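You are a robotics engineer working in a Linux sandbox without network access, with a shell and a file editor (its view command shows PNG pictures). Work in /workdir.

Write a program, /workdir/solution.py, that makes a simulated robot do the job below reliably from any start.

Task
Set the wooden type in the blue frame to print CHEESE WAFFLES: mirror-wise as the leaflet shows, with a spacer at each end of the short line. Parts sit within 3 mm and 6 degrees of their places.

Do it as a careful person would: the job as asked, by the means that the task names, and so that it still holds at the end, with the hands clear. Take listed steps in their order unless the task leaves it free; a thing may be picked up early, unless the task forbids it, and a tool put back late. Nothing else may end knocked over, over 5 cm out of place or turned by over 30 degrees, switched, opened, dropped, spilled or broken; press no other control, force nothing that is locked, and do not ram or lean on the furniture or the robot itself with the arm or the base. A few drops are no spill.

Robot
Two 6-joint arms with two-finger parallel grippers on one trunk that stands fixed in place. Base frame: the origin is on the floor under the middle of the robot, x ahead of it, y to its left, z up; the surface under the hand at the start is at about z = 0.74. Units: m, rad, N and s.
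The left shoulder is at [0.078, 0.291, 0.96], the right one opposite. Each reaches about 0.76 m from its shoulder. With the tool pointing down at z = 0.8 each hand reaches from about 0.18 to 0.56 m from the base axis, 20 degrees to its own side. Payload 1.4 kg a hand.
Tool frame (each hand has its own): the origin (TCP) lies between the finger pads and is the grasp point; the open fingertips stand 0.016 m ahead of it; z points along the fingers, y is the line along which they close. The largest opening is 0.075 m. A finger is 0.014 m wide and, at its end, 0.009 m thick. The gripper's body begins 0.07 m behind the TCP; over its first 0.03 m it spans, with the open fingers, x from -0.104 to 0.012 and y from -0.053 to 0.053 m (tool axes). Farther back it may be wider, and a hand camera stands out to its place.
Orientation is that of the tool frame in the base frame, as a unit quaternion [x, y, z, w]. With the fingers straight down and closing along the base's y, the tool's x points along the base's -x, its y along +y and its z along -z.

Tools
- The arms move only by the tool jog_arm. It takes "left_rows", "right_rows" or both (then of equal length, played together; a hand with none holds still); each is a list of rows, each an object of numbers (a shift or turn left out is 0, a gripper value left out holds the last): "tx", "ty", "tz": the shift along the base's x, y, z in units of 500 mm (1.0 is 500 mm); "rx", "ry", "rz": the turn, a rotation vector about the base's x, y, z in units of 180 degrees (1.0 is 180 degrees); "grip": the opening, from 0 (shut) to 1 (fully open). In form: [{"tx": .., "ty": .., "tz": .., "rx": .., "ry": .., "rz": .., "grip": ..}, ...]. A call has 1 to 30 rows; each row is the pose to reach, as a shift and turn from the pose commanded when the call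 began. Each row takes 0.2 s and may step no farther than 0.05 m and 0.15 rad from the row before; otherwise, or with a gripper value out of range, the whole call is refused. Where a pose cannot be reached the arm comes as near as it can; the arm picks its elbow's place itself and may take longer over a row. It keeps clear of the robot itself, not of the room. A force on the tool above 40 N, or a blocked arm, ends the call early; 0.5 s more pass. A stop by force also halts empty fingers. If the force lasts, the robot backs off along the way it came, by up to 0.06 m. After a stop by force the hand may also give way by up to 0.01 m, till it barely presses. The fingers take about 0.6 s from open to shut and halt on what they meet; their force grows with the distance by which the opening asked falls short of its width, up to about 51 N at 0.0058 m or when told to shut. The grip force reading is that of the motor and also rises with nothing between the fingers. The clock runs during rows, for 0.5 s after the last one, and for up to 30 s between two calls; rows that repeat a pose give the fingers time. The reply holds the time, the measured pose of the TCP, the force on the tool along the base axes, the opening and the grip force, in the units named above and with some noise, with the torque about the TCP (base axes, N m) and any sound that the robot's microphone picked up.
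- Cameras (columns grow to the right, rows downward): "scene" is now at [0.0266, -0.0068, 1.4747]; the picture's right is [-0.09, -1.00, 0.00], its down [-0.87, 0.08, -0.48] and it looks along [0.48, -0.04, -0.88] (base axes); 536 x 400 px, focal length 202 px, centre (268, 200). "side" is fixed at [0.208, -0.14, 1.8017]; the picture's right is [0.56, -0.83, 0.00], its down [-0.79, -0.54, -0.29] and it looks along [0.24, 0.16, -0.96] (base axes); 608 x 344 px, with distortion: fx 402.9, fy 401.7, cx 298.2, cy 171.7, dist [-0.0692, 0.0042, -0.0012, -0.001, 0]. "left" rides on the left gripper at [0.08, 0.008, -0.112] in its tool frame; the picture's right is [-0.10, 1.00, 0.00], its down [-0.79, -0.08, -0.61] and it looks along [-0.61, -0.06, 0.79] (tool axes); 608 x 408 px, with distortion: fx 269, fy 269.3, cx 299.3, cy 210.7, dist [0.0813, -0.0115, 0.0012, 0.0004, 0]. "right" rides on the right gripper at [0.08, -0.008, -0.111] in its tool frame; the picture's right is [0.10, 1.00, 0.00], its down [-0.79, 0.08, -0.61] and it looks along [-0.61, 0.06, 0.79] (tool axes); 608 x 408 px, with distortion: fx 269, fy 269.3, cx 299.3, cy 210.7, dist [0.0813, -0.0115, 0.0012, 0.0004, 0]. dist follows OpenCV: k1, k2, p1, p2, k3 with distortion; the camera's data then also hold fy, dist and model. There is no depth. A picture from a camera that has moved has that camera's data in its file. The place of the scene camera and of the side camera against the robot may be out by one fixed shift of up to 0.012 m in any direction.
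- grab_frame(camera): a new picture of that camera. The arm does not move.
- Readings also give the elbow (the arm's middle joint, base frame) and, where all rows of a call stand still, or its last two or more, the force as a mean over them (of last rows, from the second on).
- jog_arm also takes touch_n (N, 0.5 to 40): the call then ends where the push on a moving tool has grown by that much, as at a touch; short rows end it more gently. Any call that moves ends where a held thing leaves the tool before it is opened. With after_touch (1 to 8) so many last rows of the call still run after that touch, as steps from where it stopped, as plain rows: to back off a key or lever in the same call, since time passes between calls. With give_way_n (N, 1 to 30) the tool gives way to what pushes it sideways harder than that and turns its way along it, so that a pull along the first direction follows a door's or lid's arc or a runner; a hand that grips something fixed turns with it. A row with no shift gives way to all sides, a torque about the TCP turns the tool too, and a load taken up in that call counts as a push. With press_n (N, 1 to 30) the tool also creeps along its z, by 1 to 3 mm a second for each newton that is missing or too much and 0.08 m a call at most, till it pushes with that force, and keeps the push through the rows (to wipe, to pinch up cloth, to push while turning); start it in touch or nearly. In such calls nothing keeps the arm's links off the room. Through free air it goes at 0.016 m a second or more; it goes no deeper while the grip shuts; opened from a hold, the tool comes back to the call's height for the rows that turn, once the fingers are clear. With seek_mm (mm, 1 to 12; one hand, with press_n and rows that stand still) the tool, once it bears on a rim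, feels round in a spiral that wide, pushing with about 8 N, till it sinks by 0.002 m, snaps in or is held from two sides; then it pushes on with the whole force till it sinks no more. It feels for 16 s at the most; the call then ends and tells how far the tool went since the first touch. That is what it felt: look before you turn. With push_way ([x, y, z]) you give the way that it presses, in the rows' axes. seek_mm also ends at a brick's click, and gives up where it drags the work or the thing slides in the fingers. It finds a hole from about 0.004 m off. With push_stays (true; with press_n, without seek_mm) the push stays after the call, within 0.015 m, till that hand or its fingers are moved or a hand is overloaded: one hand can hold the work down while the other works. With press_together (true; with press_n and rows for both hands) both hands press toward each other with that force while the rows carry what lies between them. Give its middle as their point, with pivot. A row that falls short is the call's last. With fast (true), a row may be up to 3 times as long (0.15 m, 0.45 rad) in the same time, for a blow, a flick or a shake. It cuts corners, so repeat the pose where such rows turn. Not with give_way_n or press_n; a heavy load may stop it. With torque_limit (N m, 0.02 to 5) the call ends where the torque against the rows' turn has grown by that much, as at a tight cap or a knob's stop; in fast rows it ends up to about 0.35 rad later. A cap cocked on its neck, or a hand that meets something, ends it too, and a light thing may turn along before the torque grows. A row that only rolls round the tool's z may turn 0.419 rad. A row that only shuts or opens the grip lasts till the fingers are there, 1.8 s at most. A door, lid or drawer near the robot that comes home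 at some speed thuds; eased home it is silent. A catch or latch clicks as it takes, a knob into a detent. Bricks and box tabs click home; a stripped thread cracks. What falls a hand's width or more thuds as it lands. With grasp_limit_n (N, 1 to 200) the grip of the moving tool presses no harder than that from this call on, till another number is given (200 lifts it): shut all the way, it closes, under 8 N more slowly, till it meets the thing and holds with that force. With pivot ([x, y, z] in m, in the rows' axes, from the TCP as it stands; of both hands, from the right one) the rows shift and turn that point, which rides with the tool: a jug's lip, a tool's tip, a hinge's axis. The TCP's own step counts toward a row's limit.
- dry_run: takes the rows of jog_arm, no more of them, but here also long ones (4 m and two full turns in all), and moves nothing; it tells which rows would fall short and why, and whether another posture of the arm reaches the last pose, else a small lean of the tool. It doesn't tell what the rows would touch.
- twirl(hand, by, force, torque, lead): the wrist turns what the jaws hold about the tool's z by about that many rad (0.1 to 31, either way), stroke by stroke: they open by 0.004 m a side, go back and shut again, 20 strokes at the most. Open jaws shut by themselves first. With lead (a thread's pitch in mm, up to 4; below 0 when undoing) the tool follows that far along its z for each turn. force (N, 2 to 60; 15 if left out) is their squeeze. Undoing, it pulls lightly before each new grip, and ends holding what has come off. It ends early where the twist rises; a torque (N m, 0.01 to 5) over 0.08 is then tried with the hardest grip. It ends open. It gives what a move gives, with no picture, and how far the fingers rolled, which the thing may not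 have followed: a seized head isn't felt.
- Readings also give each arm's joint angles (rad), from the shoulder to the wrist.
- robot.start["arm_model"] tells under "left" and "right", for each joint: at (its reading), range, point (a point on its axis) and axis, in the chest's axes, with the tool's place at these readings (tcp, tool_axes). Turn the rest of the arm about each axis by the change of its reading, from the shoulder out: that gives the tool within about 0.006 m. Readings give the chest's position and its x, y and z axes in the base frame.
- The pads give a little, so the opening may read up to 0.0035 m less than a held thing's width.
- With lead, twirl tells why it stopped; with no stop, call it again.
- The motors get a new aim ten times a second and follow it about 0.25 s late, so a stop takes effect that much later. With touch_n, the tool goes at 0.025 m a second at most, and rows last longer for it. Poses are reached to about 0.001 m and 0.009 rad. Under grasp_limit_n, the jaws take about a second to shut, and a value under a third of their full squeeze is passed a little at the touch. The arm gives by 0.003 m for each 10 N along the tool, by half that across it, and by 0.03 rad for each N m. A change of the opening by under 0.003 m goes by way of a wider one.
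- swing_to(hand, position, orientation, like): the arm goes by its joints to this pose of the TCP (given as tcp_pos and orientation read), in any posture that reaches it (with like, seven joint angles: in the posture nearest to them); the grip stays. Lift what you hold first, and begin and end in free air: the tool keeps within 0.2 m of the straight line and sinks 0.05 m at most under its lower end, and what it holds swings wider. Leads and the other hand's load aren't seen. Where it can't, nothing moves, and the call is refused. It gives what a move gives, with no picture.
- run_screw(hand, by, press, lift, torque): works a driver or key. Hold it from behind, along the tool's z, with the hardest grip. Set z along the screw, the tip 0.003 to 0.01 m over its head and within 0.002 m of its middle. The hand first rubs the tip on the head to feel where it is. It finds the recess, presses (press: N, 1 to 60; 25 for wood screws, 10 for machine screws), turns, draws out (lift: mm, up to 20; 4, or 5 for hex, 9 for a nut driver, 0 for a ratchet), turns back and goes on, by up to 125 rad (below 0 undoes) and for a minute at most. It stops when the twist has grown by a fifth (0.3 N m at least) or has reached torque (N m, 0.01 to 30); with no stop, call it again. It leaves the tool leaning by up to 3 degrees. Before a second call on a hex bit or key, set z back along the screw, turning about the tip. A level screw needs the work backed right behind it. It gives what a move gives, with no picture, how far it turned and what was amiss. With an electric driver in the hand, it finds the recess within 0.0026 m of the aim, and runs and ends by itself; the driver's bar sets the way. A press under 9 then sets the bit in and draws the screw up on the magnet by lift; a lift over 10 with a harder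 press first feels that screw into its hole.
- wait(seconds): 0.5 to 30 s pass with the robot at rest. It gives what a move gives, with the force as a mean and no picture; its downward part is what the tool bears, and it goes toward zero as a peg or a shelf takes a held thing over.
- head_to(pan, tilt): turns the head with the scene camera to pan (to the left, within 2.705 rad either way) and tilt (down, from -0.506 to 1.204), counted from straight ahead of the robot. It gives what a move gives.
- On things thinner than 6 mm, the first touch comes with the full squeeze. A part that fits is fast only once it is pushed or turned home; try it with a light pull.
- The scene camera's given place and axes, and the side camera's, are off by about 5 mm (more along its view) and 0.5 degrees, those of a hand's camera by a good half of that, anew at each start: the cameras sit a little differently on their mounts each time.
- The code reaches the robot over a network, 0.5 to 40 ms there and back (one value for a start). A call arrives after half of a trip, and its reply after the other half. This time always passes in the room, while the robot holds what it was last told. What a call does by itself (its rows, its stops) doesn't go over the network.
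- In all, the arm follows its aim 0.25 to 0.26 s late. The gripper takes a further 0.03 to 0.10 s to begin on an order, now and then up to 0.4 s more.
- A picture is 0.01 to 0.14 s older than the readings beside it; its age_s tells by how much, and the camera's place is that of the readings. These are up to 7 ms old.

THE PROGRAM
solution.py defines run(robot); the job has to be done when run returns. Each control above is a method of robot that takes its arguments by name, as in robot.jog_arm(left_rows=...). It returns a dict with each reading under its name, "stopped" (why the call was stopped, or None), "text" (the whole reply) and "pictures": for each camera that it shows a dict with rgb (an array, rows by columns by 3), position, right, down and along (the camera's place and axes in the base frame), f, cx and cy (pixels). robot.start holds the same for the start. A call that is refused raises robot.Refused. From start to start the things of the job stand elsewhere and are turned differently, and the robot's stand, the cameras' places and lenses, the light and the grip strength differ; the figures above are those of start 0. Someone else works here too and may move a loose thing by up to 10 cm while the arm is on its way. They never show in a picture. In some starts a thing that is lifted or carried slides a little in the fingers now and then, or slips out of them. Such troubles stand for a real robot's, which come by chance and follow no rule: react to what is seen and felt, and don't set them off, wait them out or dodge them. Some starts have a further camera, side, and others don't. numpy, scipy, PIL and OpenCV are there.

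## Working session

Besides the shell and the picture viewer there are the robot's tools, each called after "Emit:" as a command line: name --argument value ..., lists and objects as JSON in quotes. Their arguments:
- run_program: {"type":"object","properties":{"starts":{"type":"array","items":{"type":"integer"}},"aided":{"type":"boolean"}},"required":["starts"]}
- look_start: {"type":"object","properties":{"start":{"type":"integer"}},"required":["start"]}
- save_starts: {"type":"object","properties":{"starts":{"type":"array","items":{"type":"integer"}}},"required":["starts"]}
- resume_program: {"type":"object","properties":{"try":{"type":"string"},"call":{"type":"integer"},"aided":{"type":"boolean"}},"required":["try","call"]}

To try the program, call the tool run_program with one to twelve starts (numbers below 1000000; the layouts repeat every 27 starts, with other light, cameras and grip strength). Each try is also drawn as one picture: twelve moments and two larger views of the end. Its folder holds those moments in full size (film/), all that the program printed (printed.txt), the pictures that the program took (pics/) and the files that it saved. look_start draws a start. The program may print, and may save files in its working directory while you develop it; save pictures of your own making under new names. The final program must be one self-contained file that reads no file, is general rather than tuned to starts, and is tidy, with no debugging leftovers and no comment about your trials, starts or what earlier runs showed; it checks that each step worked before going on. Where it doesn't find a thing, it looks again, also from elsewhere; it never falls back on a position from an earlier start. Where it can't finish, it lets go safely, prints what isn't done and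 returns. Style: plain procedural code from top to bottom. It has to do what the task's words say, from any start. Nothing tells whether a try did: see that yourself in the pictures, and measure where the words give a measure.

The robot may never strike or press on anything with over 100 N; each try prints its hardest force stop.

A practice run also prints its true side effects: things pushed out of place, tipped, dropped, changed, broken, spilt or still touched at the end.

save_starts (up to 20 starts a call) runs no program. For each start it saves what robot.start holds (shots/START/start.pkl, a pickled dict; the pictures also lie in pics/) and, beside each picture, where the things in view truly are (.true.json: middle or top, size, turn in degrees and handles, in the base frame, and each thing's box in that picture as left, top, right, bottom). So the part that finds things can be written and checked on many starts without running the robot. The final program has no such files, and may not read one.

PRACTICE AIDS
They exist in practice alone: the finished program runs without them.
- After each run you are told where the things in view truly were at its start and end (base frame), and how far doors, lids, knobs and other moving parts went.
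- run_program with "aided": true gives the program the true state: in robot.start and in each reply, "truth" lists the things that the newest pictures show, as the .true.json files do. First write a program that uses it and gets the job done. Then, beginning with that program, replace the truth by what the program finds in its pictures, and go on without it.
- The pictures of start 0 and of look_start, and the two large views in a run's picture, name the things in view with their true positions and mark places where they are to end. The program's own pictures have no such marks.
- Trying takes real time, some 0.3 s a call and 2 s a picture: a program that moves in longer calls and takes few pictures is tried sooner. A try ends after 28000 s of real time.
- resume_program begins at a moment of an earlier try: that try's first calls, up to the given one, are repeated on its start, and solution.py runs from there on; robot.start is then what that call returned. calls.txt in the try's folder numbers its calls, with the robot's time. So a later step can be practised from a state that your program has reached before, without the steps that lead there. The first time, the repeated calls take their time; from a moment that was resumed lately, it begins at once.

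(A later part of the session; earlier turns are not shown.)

```bash
cd /workdir; cat src/75_plan.py; cat src/50_frame.py
```

```text
# ---------------------------------------------------------------- planning

GRIP_HEIGHT, CARRY, SPARE_GAP, SQUEEZE = 0.013, RIM + 0.035, 0.013, 40
LEAN, ASIDE = 0.28, 0.012
PAD = np.concatenate([np.linspace(FINGER[i], FINGER[j], 40) * (1, 0, 1) for i, j in ((2, 1), (3, 5))])


def make_places():
    """Each part's place in the frame, in the order of setting, packed against the right end of its slot."""
    places = []
    for text, y in LINES:
        edge = SLOT_HALF[0]
        for index, kind in enumerate(text):
            width = SHAPES[kind]["size"][0]
            places.append(dict(kind=kind, pose=shift(edge - width / 2, y, -SLOT_DEPTH), line=text, index=index,
                               last=index == len(text) - 1, filled=False,
                               name=f"{'spacer' if kind == '_' else kind} (place {index + 1} of {text.strip('_')})"))
            edge -= width
    return places


def make_grip(kind, quarter, pitch, yaw=0.0, roll=0.0, short=0.0, beside=False):
    """A way to hold a part: the tool's pose in the part's axes, the width held, and how awkward it is.
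    With a neighbour beside its place, the fingers are drawn away from the part's right face; at the
    end of the arm's reach they stop short of its middle."""
    size, axis, flat = SHAPES[kind]["size"], 1 - quarter % 2, pitch < -0.6
    facing = turn(2, quarter * np.pi / 2 + yaw)
    tool = facing @ pointing_down(0, pitch, roll)
    closing = np.abs(tool[:3, 1])
    skew, opening = np.arctan2(closing[1 - axis], closing[axis]), closing @ (*size[:2], 0.012) + SPARE_GAP
    lowest, highest = 0.005 + closing[2] * (opening / 2 + 0.003), size[2] - 0.007 - closing[2] * size[axis] / 2
    height = np.median([lowest, highest, GRIP_HEIGHT - 0.004 * flat])
    pad = apply(tool, PAD)
    rise = height - pad[:, 2].min()
    pad = pad[pad[:, 2] + rise < BLOCK[2] + 0.001]
    middle = (pad.min(0) + pad.max(0)) / 2 + short * facing[:3, 0]
    shy = max(pad[:, 0].max() - middle[0] + 0.0018 - size[0] / 2, 0) * beside
    tool = shift(-middle[0] - shy, -middle[1], rise) @ tool
    hover = shift(0, 0, 0.05 if flat else 0.055 + 0.03 * max(-pitch - 0.3, 0)) @ tool @ shift(0, 0, -0.015 * flat)
    cost = (abs(pitch) * (0.7 if pitch < 0 else 1) + 2 * skew + 4 * skew**2 + 3.5 * abs(roll) + 60 * shy
            + 300 * max(lowest - highest, 0) + short * (100 + 600 * skew) + 0.1 * (quarter % 2))
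    return dict(tool=tool, hover=hover, width=size[axis], axis=axis, flat=flat, opening=opening, cost=cost,
                leeway=0.004 if kind == "_" else 0.007)


@functools.lru_cache(None)
def fetching_grips(kind):
    """The grips with which a part can be taken from an awkward place to a better one."""
    yaws = np.arange(-4, 5) * 0.175
    stances = list(itertools.product(range(4), (0.3, 0, -0.2, -0.4, -0.55, -0.68, -0.78, -0.86, -0.93), yaws,
                                     (0, -0.16, 0.16, -0.32, 0.32)))
    stances += itertools.product(range(4), (-0.86, -0.93), yaws, (0,), (0.005, 0.01, 0.015))
    return [make_grip(kind, *stance) for stance in stances]


def squared(held, axis):
    """A part's pose in the tool's axes once the pads have turned it square to them and centred it."""
    across = held[:3, axis] * np.sign(held[1, axis])
    spin = np.cross(across, (0, 1, 0)) / np.sinc(np.arccos(min(across[1], 1)) / np.pi)
    centre = apply(held, (0, 0, GRIP_HEIGHT + 0.004))
    return shift(*centre * (1, 0, 1)) @ twist(np.r_[0, 0, 0, spin]) @ shift(*-centre) @ held


def strain(job, arm, poses):
    """What it costs to bring the tool to poses: infinite out of reach, and rising near the joints' limits,
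    with a stretched elbow, near obstacles, and where an attempt has failed."""
    q, cost = inverse(arm["side"], poses), np.full(poses.shape[:-2], np.inf)
    room = joint_room(arm, q)
    reached = room > 0.03
    if reached.any():
        gap = clearance(job, arm, poses[reached])
        cost[reached] = (3 * np.maximum(0.25 - room[reached], 0) + np.interp(q[reached][:, 2], (0.5, 0.75, 1), (3, 0.5, 0))
                         + np.interp(gap, (-0.012, 0, 0.012), (4, 0.7, 0), left=np.inf))
    for side, pose in job["failed"]:
        near = np.linalg.norm(poses[..., :3, 3] - pose[:3, 3], axis=-1) < 0.025
        alike = (poses[..., :3, :3] * pose[:3, :3]).sum((-1, -2)) > 1 + 2 * np.cos(0.25)
        cost += near * (0.15 + (0.2 + 0.5 * alike) * (side == arm["side"]))
    return cost


def crowding(job, poses, opening, own):
    """What it costs to lower the open fingers near other parts, the frame, the leaflet or a tray's outer wall."""
    outline = [(x, side * (opening / 2 + y), z) for side in (-1, 1) for y in (0, 0.009)
               for x, z in ((0.007, TIP), (0, TIP), (-0.007, TIP), (-0.016, 0.003))]
    points = np.array(outline) @ np.swapaxes(poses[..., :3, :3], -1, -2) + poses[..., None, :3, 3]
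    boxes = [(job["frame"], FRAME_HALF), (job["leaflet"] @ shift(0.08, 0, 0), (0.07, LEAFLET_HALF))]
    boxes += [(part["pose"], np.array(SHAPES[part["kind"]]["size"][:2]) / 2) for part in job["parts"] if part is not own]
    gap = np.min([outside(*box, points) for box in boxes], (0, -1))
    low = points[..., 2].min(-1) < TABLE + GRIP_HEIGHT + 0.002
    for tray in job["trays"]:
        gap = np.where(low, np.minimum(gap, (outside(*tray, points).min(-1) - 0.005).clip(-0.002)), gap)
    return 250 * np.maximum(0.004 - gap, 0)


def grip_cost(job, arm, grip, poses, own):
    """What it costs to pick up or put down a part that stands at these poses."""
    tools = poses @ grip["tool"]
    cost = np.maximum(strain(job, arm, tools), strain(job, arm, poses @ grip["hover"]))
    if np.isfinite(cost).any():
        cost[np.isfinite(cost)] += crowding(job, tools[np.isfinite(cost)], grip["opening"], own)
    return cost


def leaning(frame, place, wall, x, y, z, lean):
    """A part's pose over its place, leaning toward one wall of the slot. Its lowest edge lies x from
    its place along the slot, y beyond that wall and z above the rim."""
    return (frame @ place["pose"] @ shift(x, wall * (SLOT_HALF[1] + y), SLOT_DEPTH + z)
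            @ turn(0, -wall * lean) @ shift(0, -wall * BLOCK[1] / 2, 0))


def entry_cost(job, arm, place, tool):
    """What it costs to set a part that is held in this way, and the wall toward which it had better lean."""
    costs = [(strain(job, arm, np.array([leaning(job["frame"], place, wall, 0, 0, z, lean) @ tool for z, lean in
                                         ((0.035, LEAN), (-0.004, LEAN), (-0.007, 0), (0.01, 0))])).max(), wall)
             for wall in (1, -1)]
    return min(costs)


def setting_grips(job, place):
    """The arms and grips with which a part can be set in a place, each with its cost."""
    ways = []
    for arm, quarter, pitch in itertools.product(job["arms"], (0, 2), (-0.42, -0.28, -0.14, 0, 0.15, 0.3)):
        grip = make_grip(place["kind"], quarter, pitch, beside=place["index"] > 0)
        ways.append((grip["cost"] + 1.5 * entry_cost(job, arm, place, grip["tool"])[0], arm, grip))
    return [way for way in ways if np.isfinite(way[0])]


def ways_round(kind):
    return (0, np.pi) if kind in EITHER_WAY else (0,)


def free_spots(job, own):
    """Level places on the table or in a tray, well away from rims and from everything that stands there."""
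    spots = (job["frame"][:3, 3] + plane(np.arange(-0.07, 0.15, 0.015), np.arange(-0.36, 0.36, 0.015), 0)).reshape(-1, 3)
    margins = [outside(job["frame"], FRAME_HALF, spots) - 0.005, -apply(inv(job["leaflet"]), spots)[:, 0] - 0.02]
    margins += [np.abs(outside(*tray, spots)) - 0.008 for tray in job["trays"]]
    margins += [np.linalg.norm(spots[:, :2] - part["pose"][:2, 3], axis=1) - 0.024
                for part in job["parts"] if part is not own]
    margin = np.min(margins, 0)
    spots = [(*spot[:2], floor_under(job, spot)) for spot in spots[margin > 0.022]]
    return spots, 40 * np.maximum(0.036 - margin[margin > 0.022], 0)


def stopovers(job, place, own):
    """Poses on free spots, each with the cost of taking a part from there to its place."""
    spots, tightness = free_spots(job, own)
    poses = np.array([level(*spot, yaw) for spot in spots for yaw in np.radians(np.arange(0, 360, 15))]).reshape(-1, 4, 4)
    onward = np.full(len(poses), np.inf)
    for (cost, arm, grip), yaw in itertools.product(sorted(setting_grips(job, place), key=lambda way: way[0])[:5],
                                                    ways_round(place["kind"])):
        onward = np.minimum(onward, cost + grip_cost(job, arm, grip, poses @ turn(2, yaw), own))
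    return poses, onward + np.repeat(tightness, 24)


def carrying(held, gap):
    """The grip in which a part is being held."""
    return dict(tool=inv(held), hover=shift(0, 0, 0.05) @ inv(held), opening=gap + SPARE_GAP)


def best_stopover(job, arm, grip, own, origin, poses, onward):
    """The best pose in which to put down a part that is held in this way, and its cost. Where none can be
    reached, it is the pose from which the part came."""
    poses, onward = np.r_[[origin], poses], np.r_[30, np.minimum(onward, 20)]
    cost = grip_cost(job, arm, grip, poses, own) + onward + np.linalg.norm((poses - origin)[:, :3, 3], axis=1)
    return cost.min(), poses[cost.argmin()]


def fetching_plans(job, place, part):
    """Ways to take a part to a stopover, from which a new grip gets it to its place."""
    grips, plans = fetching_grips(place["kind"]), []
    poses, onward = stopovers(job, place, part)
    tools = part["pose"] @ np.array([grip["tool"] for grip in grips])
    for arm in job["arms"]:
        least = strain(job, arm, tools) + [grip["cost"] for grip in grips]
        costs = {i: grips[i]["cost"] + grip_cost(job, arm, grips[i], part["pose"][None], part)[0]
                 for i in np.argsort(least)[:60] if np.isfinite(least[i])}
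        for i in sorted(costs, key=costs.get)[:4]:
            carried = carrying(squared(inv(grips[i]["tool"]), grips[i]["axis"]), grips[i]["width"])
            rest = best_stopover(job, arm, carried, part, part["pose"], poses, onward)[0]
            plans.append(dict(cost=0.8 + costs[i] + rest, arm=arm, grip=grips[i], part=part, pose=part["pose"], direct=False))
    return plans


def choose(job, place):
    """The cheapest way to get a fitting part to a place: at once, or by a stopover and a new grip."""
    def total(plan):
        return plan["cost"] + plan["part"]["doubt"]

    parts, plans = [part for part in job["parts"] if part["kind"] == place["kind"]], []
    for (cost, arm, grip), part, yaw in itertools.product(setting_grips(job, place), parts, ways_round(place["kind"])):
        pose = part["pose"] @ turn(2, yaw)
        plans.append(dict(cost=cost + grip_cost(job, arm, grip, pose[None], part)[0],
                          arm=arm, grip=grip, part=part, pose=pose, direct=True))
    for part in sorted(parts, key=lambda part: part["doubt"]):
        if min(map(total, plans), default=np.inf) > 1 + part["doubt"]:
            plans += fetching_plans(job, place, part)
    return min([plan for plan in plans if np.isfinite(plan["cost"])], key=total, default=None)

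# ---------------------------------------------------------------- the frame, the room and the calibration

def rectangle(half, y, way):
    corners = [(-1, -1), (1, -1), (1, 1), (-1, 1), (-1, -1)][::way]
    return np.array([(sx * half[0], y + sy * half[1], 0) for sx, sy in corners])


OUTER_EDGES = edge_points(rectangle(FRAME_HALF, 0, -1), 0.002, 0.006)
SLOT_EDGES = np.vstack([edge_points(rectangle(SLOT_HALF, y, 1), 0.002, 0.003) for _, y in LINES])


def match_frame(pic, guess, reach, spread):
    """The level pose near a guess at which the frame's shape covers the most blue."""
    cell, half = 0.003, 0.12
    blue = (np.clip((-warmth(pic["rgb"]) - 0.05) / 0.1, 0, 1) * pic["free"]).astype(np.float32)
    span, own = np.arange(-reach - half, reach + half, cell), np.arange(-half, half + 1e-6, cell)
    view = sample(blue, project(pic, plane(guess[0, 3] + span, guess[1, 3] + span, RIM)))
    best = (-np.inf, guess)
    for yaw in heading(guess) + np.arange(-spread, spread + 1e-6, 0.04):
        x, y, _ = np.moveaxis(np.abs(apply(turn(2, -yaw), plane(own, own, 0))), -1, 0)
        slots = (x < SLOT_HALF[0]) & (np.abs(y - LINES[0][1]) < SLOT_HALF[1])
        top = (x < FRAME_HALF[0]) & (y < FRAME_HALF[1]) & ~slots
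        template = 2.0 * top - ((x < FRAME_HALF[0] + 0.012) & (y < FRAME_HALF[1] + 0.012))
        scores = cv2.matchTemplate(view, template.astype(np.float32), cv2.TM_CCORR) / top.sum()
        row, column = np.unravel_index(scores.argmax(), scores.shape)
        if scores.max() > best[0]:
            best = scores.max(), level(guess[0, 3] + span[column] + half, guess[1, 3] + span[row] + half, RIM, yaw)
    return best


def fit_frame(pic, guess, spread, reaches, least=100):
    """Fits the edges of the frame's top, but for those beyond which its equally blue sides show."""
    eye = (inv(guess) @ pic["pose"])[:3, 3]
    sharp = np.cross(OUTER_EDGES[:, 3:], eye - OUTER_EDGES[:, :3])[:, 2] < 0.005
    blue = np.maximum(pic["rgb"][..., 2] - pic["rgb"][..., 0], -10)
    fit = fit_edges(pic, blue, inv(pic["pose"]) @ guess, np.r_[OUTER_EDGES[sharp], SLOT_EDGES], spread, reaches)
    return fit if fit and fit["share"] > 0.65 and fit["count"] > least else None


def match_leaflet(pic, frame):
    """The line along which bare table gives way to white paper: the foot of the leaflet."""
    xs, ys, best = np.arange(0.05, 0.42, 0.003), np.arange(-0.5, 0.5, 0.005), (-np.inf, None)
    for yaw in np.arange(-0.35, 0.351, 0.015):
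        axes = level(frame[0, 3], frame[1, 3], TABLE, yaw)
        view = sample(pic["rgb"], project(pic, apply(axes, plane(xs, ys, 0))))
        bright = view.mean(2) + 1
        bare = cv2.erode(np.float32((np.abs(bright - 112) < 45) & (np.abs(warmth(view)) < 0.12)), np.ones((1, 5)))
        rise = np.clip((bright[:, 6:] / bright[:, 2:-4] - 1.03) / 0.15, 0, 1) * bare[:, :-6]
        scores = cv2.blur(rise, (1, int(2 * LEAFLET_HALF / 0.005)), borderType=cv2.BORDER_CONSTANT)
        scores = blur(scores, 1)
        row, column = np.unravel_index(scores.argmax(), scores.shape)
        if scores.max() > best[0]:
            best = scores.max(), axes @ shift(xs[column + 4], ys[row], 0)
    return best


def see_room(robot, job, pan):
    """Finds the frame, the leaflet, the trays and the table's end with the head's camera."""
    robot.head_to(pan=pan, tilt=0.95)
    raw = robot.grab_frame(camera="scene")["pictures"]["scene"]
    pose = shift(*raw["position"])
    pose[:3, :3] = Rotation.from_matrix(np.array([raw["right"], raw["down"], raw["along"]]).T).as_matrix()
    pic = make_picture(raw, pose)
    balance(pic, np.arange(0.35, 0.7, 0.005), np.arange(-0.45, 0.45, 0.005))
    score, frame = match_frame(pic, level(0.42, 0, RIM, -np.pi / 2), 0.3, np.pi / 2)
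    if score < 0.35:
        return False
    fit = fit_frame(pic, frame, (0.004, 0.004, 1e-4, 1e-4, 1e-4, 0.03), (2, 2, 2), 45)
    frame = levelled(pose @ fit["pose"], RIM) if fit else frame
    xs, ys = frame[0, 3] + np.arange(-0.2, 0.5, 0.005), frame[1, 3] + np.arange(-0.75, 0.68, 0.005)
    view = sample(pic["rgb"], project(pic, plane(xs, ys, TABLE)))

    score, job["leaflet"] = match_leaflet(pic, frame)
    note("leaflet", score)
    if score < 0.25:
        return False
    logs = np.log(blur(view, 1) + 10)
    steps = np.linalg.norm(np.median(logs[2:, 50:] - logs[:-2, 50:], axis=1), axis=1)
    job["wall"] = ys[1:-1][steps[ys[1:-1] < frame[1, 3] - 0.44].argmax()]
    smooth = cv2.medianBlur(np.clip(view, 0, 255).astype(np.uint8), 13).astype(np.float32)
    brown = np.uint8(warmth(smooth) > 0.08)
    boxes = cv2.connectedComponentsWithStats(cv2.morphologyEx(brown, cv2.MORPH_OPEN, np.ones((19, 19)), borderValue=0))[2]
    job["trays"] = [(shift(xs[x:x + wide].mean(), ys[y:y + tall].mean(), TRAY), 0.0025 * np.array((wide, tall)) - 0.003)
                    for x, y, wide, tall, _ in boxes[1:] if abs(ys[y:y + tall].mean() - frame[1, 3]) < 0.36 and x < 45]
    beyond = ys[(ys > frame[1, 3] + 0.46) & brown[:, 20:70].any(1)]
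    job["frame"], job["left"] = frame, beyond.min(initial=frame[1, 3] + 0.58) - 0.04
    note("left", job["left"] - frame[1, 3])
    return True


def viewpoint(arm, point, height, yaw, pitch, roll=0.0):
    """The tool pose whose camera, at this height over a point, sees it clear of the fingers."""
    camera = pointing_down(yaw, pitch, roll) @ arm["mount"]
    ray = camera[:3, :3] @ (0, -0.36, 1)
    camera[:3, 3] = point + ray * height / ray[2]
    return camera @ inv(arm["mount"])


def bearing(arm, point):
    return np.arctan2(point[1] - 0.3 * arm["side"], point[0] - 0.06)


def vantages(robot, job, arm, aims, points, margin):
    """Free tool poses over the aims, and for each of them which of the points its camera sees well."""
    stances = list(itertools.product((0.3, 0.24), (-1.75, -1.3, -0.6, 0, 0.6, 1.3, 1.75), (0.3, 0.05, -0.2), (-0.35, 0, 0.35)))
    poses = np.array([viewpoint(arm, aim, height, bearing(arm, aim) + yaw, pitch, roll)
                      for aim in aims for height, yaw, pitch, roll in stances])
    poses = poses[allowed(job, arm, poses, margin, 0.08) & (poses[:, 2, 3] > RIM + 0.04 + margin)]
    if not len(poses):
        return poses, np.zeros((0, len(points)), bool)
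    pic = hand_picture(arm, robot.start["pictures"][arm["name"]], FULL_GAP)
    free = cv2.erode(pic["free"], np.ones((25, 25), np.uint8), borderValue=0)
    cameras = poses @ arm["mount"]
    rays = points - cameras[:, None, :3, 3]
    length = np.linalg.norm(rays, axis=-1)
    clear = sample(free, pixels(pic, rays @ cameras[:, :3, :3])) > 0.99
    return poses, clear & (length < 0.4) & (-rays[..., 2] > 0.68 * length)


def frame_views(robot, job, arm):
    """Pictures of the frame from postures that differ from one another in every joint."""
    aims = job["frame"][:3, 3] + plane((-0.12, -0.06, 0), arm["side"] * np.array((0, 0.06, 0.12)), 0).reshape(-1, 3)
    poses, seen = vantages(robot, job, arm, aims, apply(job["frame"], SLOT_EDGES[::8, :3]), 0.035)
    share = seen.mean(1)
    postures = inverse(arm["side"], poses[share >= min(0.9, share.max(initial=0) - 0.15)])
    chosen, views, pics = list(postures[:1]), [], []
    while len(chosen) < min(8, len(postures)):
        unlike = np.linalg.norm((postures[:, None] - chosen) * (2, 2, 1.5, 1.5, 1.5, 0.7), axis=2).min(1)
        chosen.append(postures[unlike.argmax()])
    for posture in sorted(chosen, key=lambda q: q[5]):
        if go(robot, job, arm, forward(arm["side"], posture), FULL_GAP):
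            pics.append(look(robot, job, arm))
            guess = match_frame(pics[-1], job["frame"], 0.12, 0.3)[1]
            fit = fit_frame(pics[-1], guess, [0.03] * 3 + [0.1] * 3, (14, 9, 6, 4, 3, 3))
            if fit:
                views.append(dict(arm=arm, motors=arm["motors"], play=arm["play"], frame=fit["pose"]))
    return views, pics


def fit_fingers(arm, pics):
    """Corrects the camera's place on the hand from where the open fingers show."""
    finger = edge_points(FINGER[1:7], 0.0025, 0.002) + (0, FULL_GAP / 2, 0, 0, 0, 0)
    edges = np.r_[finger, finger * (1, -1, 1, -1, 1, -1)]
    dark = -np.mean([np.minimum(pic["rgb"].mean(2), 110) for pic in pics], 0)
    whole = dict(pics[0], free=np.ones_like(dark))
    fit = fit_edges(whole, dark, inv(arm["mount"]), edges, [0.004] * 3 + [0.001] * 3, (12, 12, 8, 5, 3, 3))
    if fit and fit["share"] > 0.6:
        arm["mount"] = inv(fit["pose"])


def fit_arms(job, views):
    """Finds each arm's joint offsets and sag, and the frame's pose, from the views of the frame."""
    def corrected(arm, x):
        x = x[:15] if arm["side"] > 0 else x[15:30]
        tips = shift(0, 0, TIP)
        return dict(arm, offset=x[:6], sag=SAG + x[6:12],
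                    mount=tips @ twist(np.r_[0, 0, 0, x[12:]]) @ inv(tips) @ arm["mount"])

    def misses(x):
        frame = job["frame"] @ twist(np.r_[x[30:33], 0, 0, x[33]])
        rows = []
        for view in views:
            arm = dict(corrected(view["arm"], x), motors=view["motors"], play=view["play"])
            rows.append(untwist(inv(frame) @ tool_pose(arm) @ arm["mount"] @ view["frame"]))
        return np.array(rows) / (0.001, 0.001, 0.001, 0.004, 0.004, 0.003)

    spread = np.r_[np.tile([0.04] * 6 + [0.008] * 6 + [0.005] * 3, 2), 0.008, 0.007, 0.001, 0.007]
    x = least_squares(lambda x: np.r_[misses(x).ravel(), x / spread], np.zeros(34), x_scale=spread,
                      loss="soft_l1", f_scale=2).x
    note("worst", np.abs(misses(x)).max(1).round(1))
    job["frame"] = job["frame"] @ twist(np.r_[x[30:32], 0, 0, 0, x[33]])
    for arm in job["arms"]:
        arm.update(corrected(arm, x))


def calibrate(robot, job):
    views = []
    for arm in job["arms"]:
        own, pics = frame_views(robot, job, arm)
        if len(own) < 4:
            return False
        fit_fingers(arm, pics)
        views += own
    first = job["frame"]
    fit_arms(job, views)
    if apart(job["frame"], first) < 0.045:
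        error, sideways = job["frame"] @ inv(first), job["frame"][1, 3] - first[1, 3]
        job.update(leaflet=error @ job["leaflet"], wall=job["wall"] + sideways, left=job["left"] + sideways,
                   trays=[(error @ pose, half) for pose, half in job["trays"]])
    note("calibrated", len(views), job["frame"][:3, 3], [(a["offset"] * 1e3).round(1) for a in job["arms"]])
    return True
```

```bash
cd /workdir; cat exp/z12.py exp/z13.py exp/v4.py; cat bx.sh build.py
```

```text
from dv import *
import re
def hits2(view,usable):
    hits=[]
    warm=(warmth(view)>0.04)&(view[...,1]>0.68*view[...,0])&(view[...,0]>55)
    for rows, columns, patches in patches_at(view[..., 0], usable & (cv2.blur(np.float32(warm), (19, 19)) > 0.2)):
        deviation = np.sqrt(np.maximum(patches**2 @ FACE.T - (patches @ FACE.T)**2, 0) + 60)
        scores = (patches @ INK_FILTERS.reshape(-1, 37 * 37).T).reshape(len(rows), -1, len(YAWS)) / deviation[:, None]
        for i in np.flatnonzero(scores.max((1, 2)) > .78):
            kind, yaw = np.unravel_index(scores[i].argmax(), scores[i].shape)
            colours = view[rows[i] - 18:rows[i] + 19, columns[i] - 18:columns[i] + 19].reshape(-1, 3)
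            ink, wood = (np.average(colours, 0, FACE[yaw] * part) for part in (INK[kind, yaw] > 0.7, INK[kind, yaw] < 0.1))
            hits.append((scores[i].max(), list(GLYPHS)[kind], columns[i], rows[i], YAWS[yaw],wood,ink))
    return hits
OUT=[]
for run in [r for a in sys.argv[2:] for r in sorted(glob.glob(f'/workdir/runs/{a}*'))]:
    D=load(os.path.basename(run)); m=[k for k in D['kept'] if k['tag']=='map'][0]
    cal=int(re.search(r'\[(\d+) \d+s\] calibrated',open(run+'/notes.txt').read())[1])
    for k in D['looks']:
        if not cal<k['call']<=m['call']: continue
        pic=getpic(D,k); job=k['job']; centre=job['frame'][:2,3]+(0.07,0); half=(.26,.52)
        xs, ys = (np.arange(c - h, c + h, 0.001) for c, h in zip(centre, half)); points = plane(xs, ys, RIM + 0.002)
        where, eye = project(pic, points), pic["pose"][:3, 3]; view = sample(pic["rgb"], where)
        usable = (cv2.blur(sample(pic["free"], where), (25, 25)) > 0.96) & on_table(job, points)
        usable &= np.hypot(*np.meshgrid(xs - eye[0], ys - eye[1])) < max(1.25 * (eye[2] - RIM), 0.17)
        usable &= outside(job["frame"], FRAME_HALF, points) > 0.003
        E=true_frame(D,job['frame'])@inv(job['frame']); got=[]; TR=truth(D)
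        raw=sample(rawpic(D,k['call'])['rgb'].astype(np.float32),where)
        for h in sorted(hits2(view,usable),key=lambda h:-h[0]):
            p=points[h[3],h[2]].copy()
            if any(np.linalg.norm(p-g)<.021 for g in got): continue
            got.append(p); q=apply(E,p); t=min(TR,key=lambda t:np.linalg.norm(t[1][:2,3]-q[:2])); d=np.linalg.norm(t[1][:2,3]-q[:2])
            OUT.append(dict(run=D['run'],call=k['call'],kind=h[1],score=h[0],wood=h[5],ink=h[6],d=d,true=t[0],p=p,raw=raw[h[3]-9:h[3]+10,h[2]-9:h[2]+10].reshape(-1,3).max(0),tile=u8(view[max(h[3]-25,0):h[3]+25,max(h[2]-25,0):h[2]+25]),tray=floor_under(job,p)==TRAY))
pickle.dump(OUT,open(sys.argv[1],'wb'))
from dv import *
H=pickle.load(open('h1.pkl','rb'))+pickle.load(open('h2.pkl','rb'))
ok=[h for h in H if h['d']<.02 and h['true']==h['kind']]; spare=[h for h in H if h['d']>=.02 and h['kind'] in 'OPU' and h['tray']]
ids={id(o) for o in ok+spare}; bad=[h for h in H if id(h) not in ids]
w=lambda h:float(warmth(h['wood']))
print(len(ok),len(spare),len(bad))
print('ok warmth',np.percentile([w(h) for h in ok],[0,.5,1,2,5,10,50,100]).round(3),'ink',np.percentile([h['ink'][0]/h['wood'][0] for h in ok],[50,90,99,100]),'g/r',np.percentile([h['wood'][1]/h['wood'][0] for h in ok],[0,1,50,99,100]),'score',np.percentile([h['score'] for h in ok],[0,1,5,50]))
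for h in sorted(ok,key=w)[:12]: print(h['run'],h['call'],h['kind'],round(h['score'],2),round(w(h),3),h['wood'].round(),h['raw'].round())
print('bad')
B=sorted([h for h in bad if h['score']>.81 and w(h)>.04],key=w)
for h in B[:40]: print(h['run'],h['call'],h['kind'],h['true'],round(h['d']*1e3),round(h['score'],2),round(w(h),3),round(h['ink'][0]/h['wood'][0],2),h['wood'].round())
print(len(B)); sheet([cv2.resize(h['tile'],(100,100)) for h in B[:60]],12)
y=lambda h:float((h['wood'][1]-h['wood'][2])/(h['wood'][1]+h['wood'][2]+20))
print('YY ok',np.percentile([y(h) for h in ok],[0,.5,1,2,5,10,50,100]).round(3))
print('YY bad',[(round(y(h),3),round(float(h['score']),2),h['kind']) for h in sorted(B,key=y)[-32:]])
print('YY bad all',len([h for h in bad if y(h)>.06 and h['score']>.78]))
B=sorted([h for h in B if y(h)>.06],key=y)
sheet([cv2.resize(h['tile'],(100,100)) for h in B[:60]],12)
from dv import *
# crops of a table spot in every look of a call range, with what the reader makes of them
D=load(sys.argv[1]); x,y,c0,c1=map(float,sys.argv[2:6]); T=[]
for k in D['looks']:
    if not c0<=k['call']<=c1: continue
    pic=getpic(D,k); off=k['job']['frame'][:2,3]-true_frame(D,k['job']['frame'])[:2,3]; P=np.array([x+off[0],y+off[1],.763]); u=project(pic,P)
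    if not (10<u[0]<598 and 10<u[1]<398): continue
    half=50; im=cv2.resize(u8(cv2.getRectSubPix(pic['rgb'],(2*half,2*half),tuple(u))),None,fx=2.5,fy=2.5,interpolation=cv2.INTER_CUBIC)
    job=dict(k['job']); parts=read_parts(job,pic,P[:2],(.045,.045)); eye=pic['pose'][:3,3]
    xs,ys=(np.arange(c-.04,c+.04,.001) for c in P[:2]); view=sample(pic['rgb'],project(pic,plane(xs,ys,RIM+.002)))
    h=sorted(letter_hits(view,np.ones(view.shape[:2],bool),.5))[-1:]
    c=view[30:50,30:50].reshape(-1,3); c=c[np.argsort(c[:,0])]
    print(k['call'],k['arm']['name'],[(p['kind'],round(float(p['score']),2)) for p in parts],[(a[1],round(float(a[0]),2)) for a in h],'dist',round(np.hypot(*(P-eye)[:2]),2),round(eye[2]-RIM,2),'free',sample(pic['free'],u[None,None]),'light',c[-80:].mean(0).round(),'dark',c[:40].mean(0).round(),on_table(job,P))
    cv2.putText(im,str(k['call']),(4,14),0,.5,(255,255,0)); T.append(im)
sheet(T[:15],5)
#!/bin/bash
# build an experiment: sources + exp/$1.py (overrides run) + recorder
cat src/[0-9]*.py exp/$1.py exp/devtail.py > solution.py; python3 -c "compile(open('solution.py').read(),'s','exec')"
import glob,sys,re
src=''.join(open(f).read() for f in sorted(glob.glob('/workdir/src/[0-9]*.py')))
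if sys.argv[1]=='dev': src+=open('/workdir/exp/devtail.py').read()
else: src=''.join(l for l in src.splitlines(True) if not re.match(r'\s*(note|keep)\(',l) and not l.rstrip().endswith('# dev'))
src=re.sub(r'\n{4,}','\n\n\n',src)
open(sys.argv[2] if len(sys.argv)>2 else '/workdir/solution.py','w').write(src); compile(src,'s','exec'); print(src.count('\n'),'lines')
```

```bash
cd /workdir; grep -n -E "PLAN|BADGRIP|gripped|blocked|pinpoint|not seen|TROUBLE|DROPPED|NOT IN|TAKE" runs/018_start50/notes.txt | sed -n 1,200p | cut -c1-200
```

```text
6:[68 113s] PLAN _ right True 0.0 [0. 0.] 0.0 [ 0.3733 -0.3833]
7:[71 120s]   pinpoint 0.93 [ 3.  1. -2. -0.]
8:[73 123s]   pinpoint 0.87 [ -1.  -1.  -2. -40.]
11:[78 132s]   gripped 26.9 [ 0.8 -0.3  0.7  0.9  0.9  1.5]
22:[93 161s] PLAN C right True 0.3606 [9. 0.] 0.244 [ 0.2955 -0.2337]
23:[95 164s]   pinpoint 0.95 [ -1.   2.  -1. -24.]
26:[100 172s]   gripped 27.0 [-0.7 -0.   0.1 -0.3  1.2  0.3]
37:[115 200s] PLAN H right False 1.0299 [0. 0.] 0.1 [ 0.2949 -0.4907]
38:[117 204s]   pinpoint 0.93 [ -1.  -2.  -6. -17.]
41:[122 212s]   gripped 20.7 [-0.1 -0.4  0.   3.5  1.8  2. ]
43:[129 227s] PLAN H right True 0.0315 [0. 0.] 0.0315 [ 0.3698 -0.4297]
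44:[131 230s]   pinpoint 0.96 [ 0. -3. -3. 11.]
47:[136 238s]   gripped 26.8 [-0.8  0.1  0.2  1.5  3.7 -2.5]
58:[151 266s] PLAN E right True 0.0315 [0. 0.] 0.0315 [0.3829 0.0529]
59:[153 271s]   pinpoint 0.96 [  1.  -0.  -1. -51.]
63:[159 280s]   gripped 27.0 [-0.7 -1.  -1.4 -3.8  5.2 -0.7]
74:[174 310s] PLAN E right True 0.2634 [-8.  0.] 0.098 [ 0.2916 -0.0742]
75:[176 313s]   pinpoint 0.91 [-0. -8. -1. -4.]
78:[181 321s]   gripped 27.0 [ 2.5  0.4  0.3  2.7 -3.7 -1.8]
89:[196 348s] PLAN S right True 0.0315 [0. 0.] 0.0315 [ 0.5071 -0.2567]
90:[198 352s]   pinpoint 0.96 [-1. -1. -3. 52.]
94:[204 361s]   gripped 27.0 [-1.3 -0.2 -1.5  0.7  6.6 -2.7]
105:[219 390s] PLAN E left True 1.4814 [-24.   0.] 0.294 [ 0.4443 -0.0145]
106:[222 399s]   pinpoint 0.85 [-2. -1. -5. -8.]
109:[227 407s]   gripped 27.1 [ 0.7 -1.1  0.1  0.1 -1.1 -0.1]
120:[242 434s] PLAN _ left True 0.4918 [-16.   0.] 0.4918 [0.5212 0.224 ]
121:[244 437s]   pinpoint 0.78 [-4.  2. -2. -0.]
122:[246 440s]   pinpoint 0.79 [  0.   2.  -2. -40.]
125:[256 454s]   gripped 41.0 [  3.9  -1.  -54.6  -4.8 -24.5  -0.6]
126:[256 454s] BADGRIP
127:[257 455s] PLAN _ left True 1.3418 [-16.   0.] 0.4918 [0.5177 0.2263]
128:[259 458s]   pinpoint 0.24 [ -4.   1.  -2. 240.]
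129:[259 458s] not seen _ [0.5177 0.2263 0.74  ]
131:[265 468s] PLAN _ left True 0.5829 [-24.   0.] 0.5829 [0.5765 0.1659]
132:[267 471s]   pinpoint 0.77 [-7. -2. -2. 80.]
133:[269 473s]   pinpoint 0.77 [ 2.  1. -2. -0.]
137:[280 488s]   gripped 41.2 [ -0.6  -0.4 -53.9  -2.9 -13.9  -3.1]
138:[280 488s] BADGRIP
139:[281 489s] PLAN _ left True 1.3638 [-16.   0.] 0.4918 [0.5697 0.1637]
140:[283 492s]   pinpoint 0.74 [ 0. -1. -2. -0.]
141:[285 494s]   pinpoint 0.79 [  1.   3.  -2. -40.]
144:[295 508s]   gripped 41.3 [  3.9  -1.  -51.8  -7.7 -33.1   5.6]
145:[295 508s] BADGRIP
146:[296 509s] PLAN _ left True 2.2234 [-16.   0.] 0.4918 [0.5699 0.1627]
147:[298 512s]   pinpoint 0.76 [  0.   0.  -2. -40.]
148:[300 515s]   pinpoint 0.78 [  0.   3.  -2. -40.]
155:[315 535s]   gripped 40.8 [  4.8  -2.5 -58.2 -10.7 -36.2  -3.4]
156:[315 535s] BADGRIP
157:[316 536s] PLAN _ left False 3.0313 [-23.   0.] 0.38 [0.5704 0.1628]
158:[318 541s]   pinpoint 0.77 [ 3.  5. -2. 40.]
159:[320 544s]   pinpoint 0.7 [-2. -3. -2. -0.]
167:[328 555s]   blocked [-1.5 -0.3 -5.4 -0.7 -3.  -1. ]
170:[339 567s]   gripped 24.1 [  1.   -0.8 -63.8  -3.2 -14.9  -1. ]
171:[339 567s] BADGRIP
172:[340 568s] PLAN _ left True 3.4756 [-16.   0.] 0.4918 [0.5738 0.1674]
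173:[342 572s]   pinpoint 0.75 [ -3.  -4.  -2. -40.]
174:[344 575s]   pinpoint 0.77 [ 1.  2. -2. 40.]
177:[354 588s]   gripped 41.0 [  7.3  -2.  -49.9 -11.  -43.2   5.6]
178:[354 588s] BADGRIP
179:[355 589s] TROUBLE
196:[360 599s] PLAN _ left False 3.8299 [0. 0.] 0.1 [0.5705 0.1632]
197:[363 608s]   pinpoint 0.81 [ 9. -1. -2. 40.]
198:[365 610s]   pinpoint 0.76 [ -8.  -2.  -2. -40.]
199:[365 610s] not seen _ [0.5705 0.1632 0.74  ]
201:[371 622s] PLAN _ left False 4.3281 [-32.   0.] 0.8575 [0.5737 0.1667]
202:[373 628s]   pinpoint 0.74 [ -2.  -5.  -2. -80.]
203:[375 631s]   pinpoint 0.75 [ 0.  3. -2. 40.]
208:[388 648s]   gripped 42.5 [  4.   -0.7 -55.1  -7.5 -22.    2.7]
209:[388 648s] BADGRIP
210:[389 649s] PLAN _ left False 4.6519 [17.  0.] 0.4 [0.5713 0.1616]
211:[391 654s]   pinpoint 0.66 [  13.   -8.   -2. -320.]
212:[393 656s]   pinpoint 0.9 [   4.   11.   -2. -200.]
213:[393 656s] not seen _ [0.5713 0.1616 0.74  ]
215:[399 665s] PLAN _ left True 3.3829 [-24.   0.] 0.5829 [0.5857 0.1685]
216:[401 670s]   pinpoint 0.71 [ -2.   0.  -2. 120.]
217:[403 672s]   pinpoint 0.7 [   0.    3.   -2. -120.]
222:[415 689s]   gripped 41.0 [  6.2  -1.5 -46.4  -7.4 -30.5  -0.3]
223:[415 689s] BADGRIP
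224:[416 690s] PLAN _ left True 4.2329 [-24.   0.] 0.5829 [0.5842 0.1687]
225:[418 692s]   pinpoint 0.73 [  1.  -1.  -2. -80.]
226:[420 695s]   pinpoint 0.66 [-1.  2. -2. 40.]
234:[431 710s]   gripped 26.9 [ 4.3  2.   5.3 -2.1 -5.5  5. ]
245:[446 738s] PLAN W left False 1.4206 [-32.   0.] 0.485 [ 0.5036 -0.0321]
246:[448 742s]   pinpoint 0.82 [ 3. -5. -4.  8.]
251:[455 752s]   gripped 20.7 [ 0.6 -1.   1.3 -4.2 -3.7 -0.3]
253:[462 764s] PLAN W right True 0.0 [0. 0.] 0.0 [0.3959 0.0538]
254:[465 772s]   pinpoint 0.82 [ 0.  1.  0. 11.]
257:[470 779s]   gripped 27.0 [ 0.1  0.4 -0.1 -0.9  0.9 -0.2]
269:[522 872s] TROUBLE
281:[564 950s] PLAN A left False 1.0238 [0. 0.] 0.0 [0.3472 0.2743]
282:[566 955s]   pinpoint 0.88 [-1.  1.  0.  9.]
286:[572 964s]   gripped 26.8 [ 0.   0.5 -1.8  2.5  1.3 -1.4]
288:[579 976s] PLAN A right True 0.0315 [0. 0.] 0.0315 [0.3589 0.081 ]
289:[582 983s]   pinpoint 0.97 [ 1.  2. -0.  6.]
292:[587 990s]   gripped 27.3 [-0.3 -0.4 -1.  -1.4  2.2 -1.8]
303:[602 1019s] PLAN F right True 0.4225 [9. 0.] 0.244 [ 0.3602 -0.329 ]
304:[604 1021s]   pinpoint 0.93 [ -0.  -2.  -0. -21.]
307:[609 1028s]   gripped 26.6 [ 1.1 -0.2  1.4 -2.7  3.4 -0.5]
318:[624 1058s] TROUBLE
369:[637 1078s] TAKE OUT F (place 3 of WAFFLES)
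417:[658 1111s] TAKE OUT A (place 2 of WAFFLES)
431:[673 1140s] PLAN A right True 0.0315 [0. 0.] 0.0315 [ 0.3658 -0.3374]
432:[675 1143s]   pinpoint 0.98 [-0. -2. -4. -1.]
436:[681 1153s]   gripped 26.8 [-0.3  0.4  2.   0.9  0.9  6.1]
447:[696 1183s] PLAN F right True 0.0725 [0. 0.] 0.0315 [ 0.4928 -0.0522]
448:[698 1186s]   pinpoint 0.89 [ 1.  1. -5.  1.]
456:[709 1200s]   gripped 27.0 [-2.8 -1.1 -3.  -3.4  7.   1. ]
467:[724 1229s] PLAN F left False 1.6803 [-32.   0.] 0.385 [0.5751 0.0606]
468:[727 1238s]   pinpoint 0.87 [-3.  6. -6. 22.]
472:[733 1246s]   gripped 26.6 [ 0.6  0.3 -1.3  2.   0.1 -2. ]
474:[740 1258s] PLAN F right True 0.0315 [0. 0.] 0.0315 [0.4005 0.0556]
475:[743 1265s]   pinpoint 0.89 [ 2.  0.  1. 10.]
481:[752 1278s]   gripped 26.9 [ 0.3 -0.2 -1.2  1.7 -0.5 -6.6]
492:[767 1306s] PLAN L right False 1.0105 [0. 0.] 0.1 [ 0.3411 -0.498 ]
493:[769 1311s]   pinpoint 0.94 [ 1. -2. -2. 42.]
496:[774 1318s]   gripped 20.8 [ 0.8  1.4 -0.4  3.3 -4.1  3.8]
498:[781 1330s] PLAN L right True 0.0315 [0. 0.] 0.0315 [ 0.3704 -0.4269]
499:[783 1333s]   pinpoint 0.98 [-0. -3. -3. 22.]
502:[788 1342s]   gripped 26.8 [ 0.  -0.9 -1.1  1.2  0.7 -6.1]
514:[842 1453s] PLAN E left False 1.076 [0. 0.] 0.1 [0.2905 0.2283]
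515:[844 1459s]   pinpoint 0.91 [ 1. -5. -1. 45.]
518:[849 1468s]   gripped 20.8 [ 0.3  0.1 -0.5 -1.4  1.1  1.3]
520:[856 1482s] PLAN E right True 0.0315 [0. 0.] 0.0315 [0.3555 0.1015]
521:[859 1490s]   pinpoint 0.66 [-4.  0. -1.  3.]
524:[864 1498s]   gripped 26.6 [-0.2 -0.9 -1.5  1.8  0.2  0.6]
535:[879 1525s] PLAN S right True 0.196 [-16.   0.] 0.196 [ 0.5114 -0.1795]
536:[881 1528s]   pinpoint 0.95 [  7.   7.  -3. -13.]
540:[887 1536s]   gripped 26.6 [-0.2  0.3 -0.9 -1.   2.2 -0.1]
```

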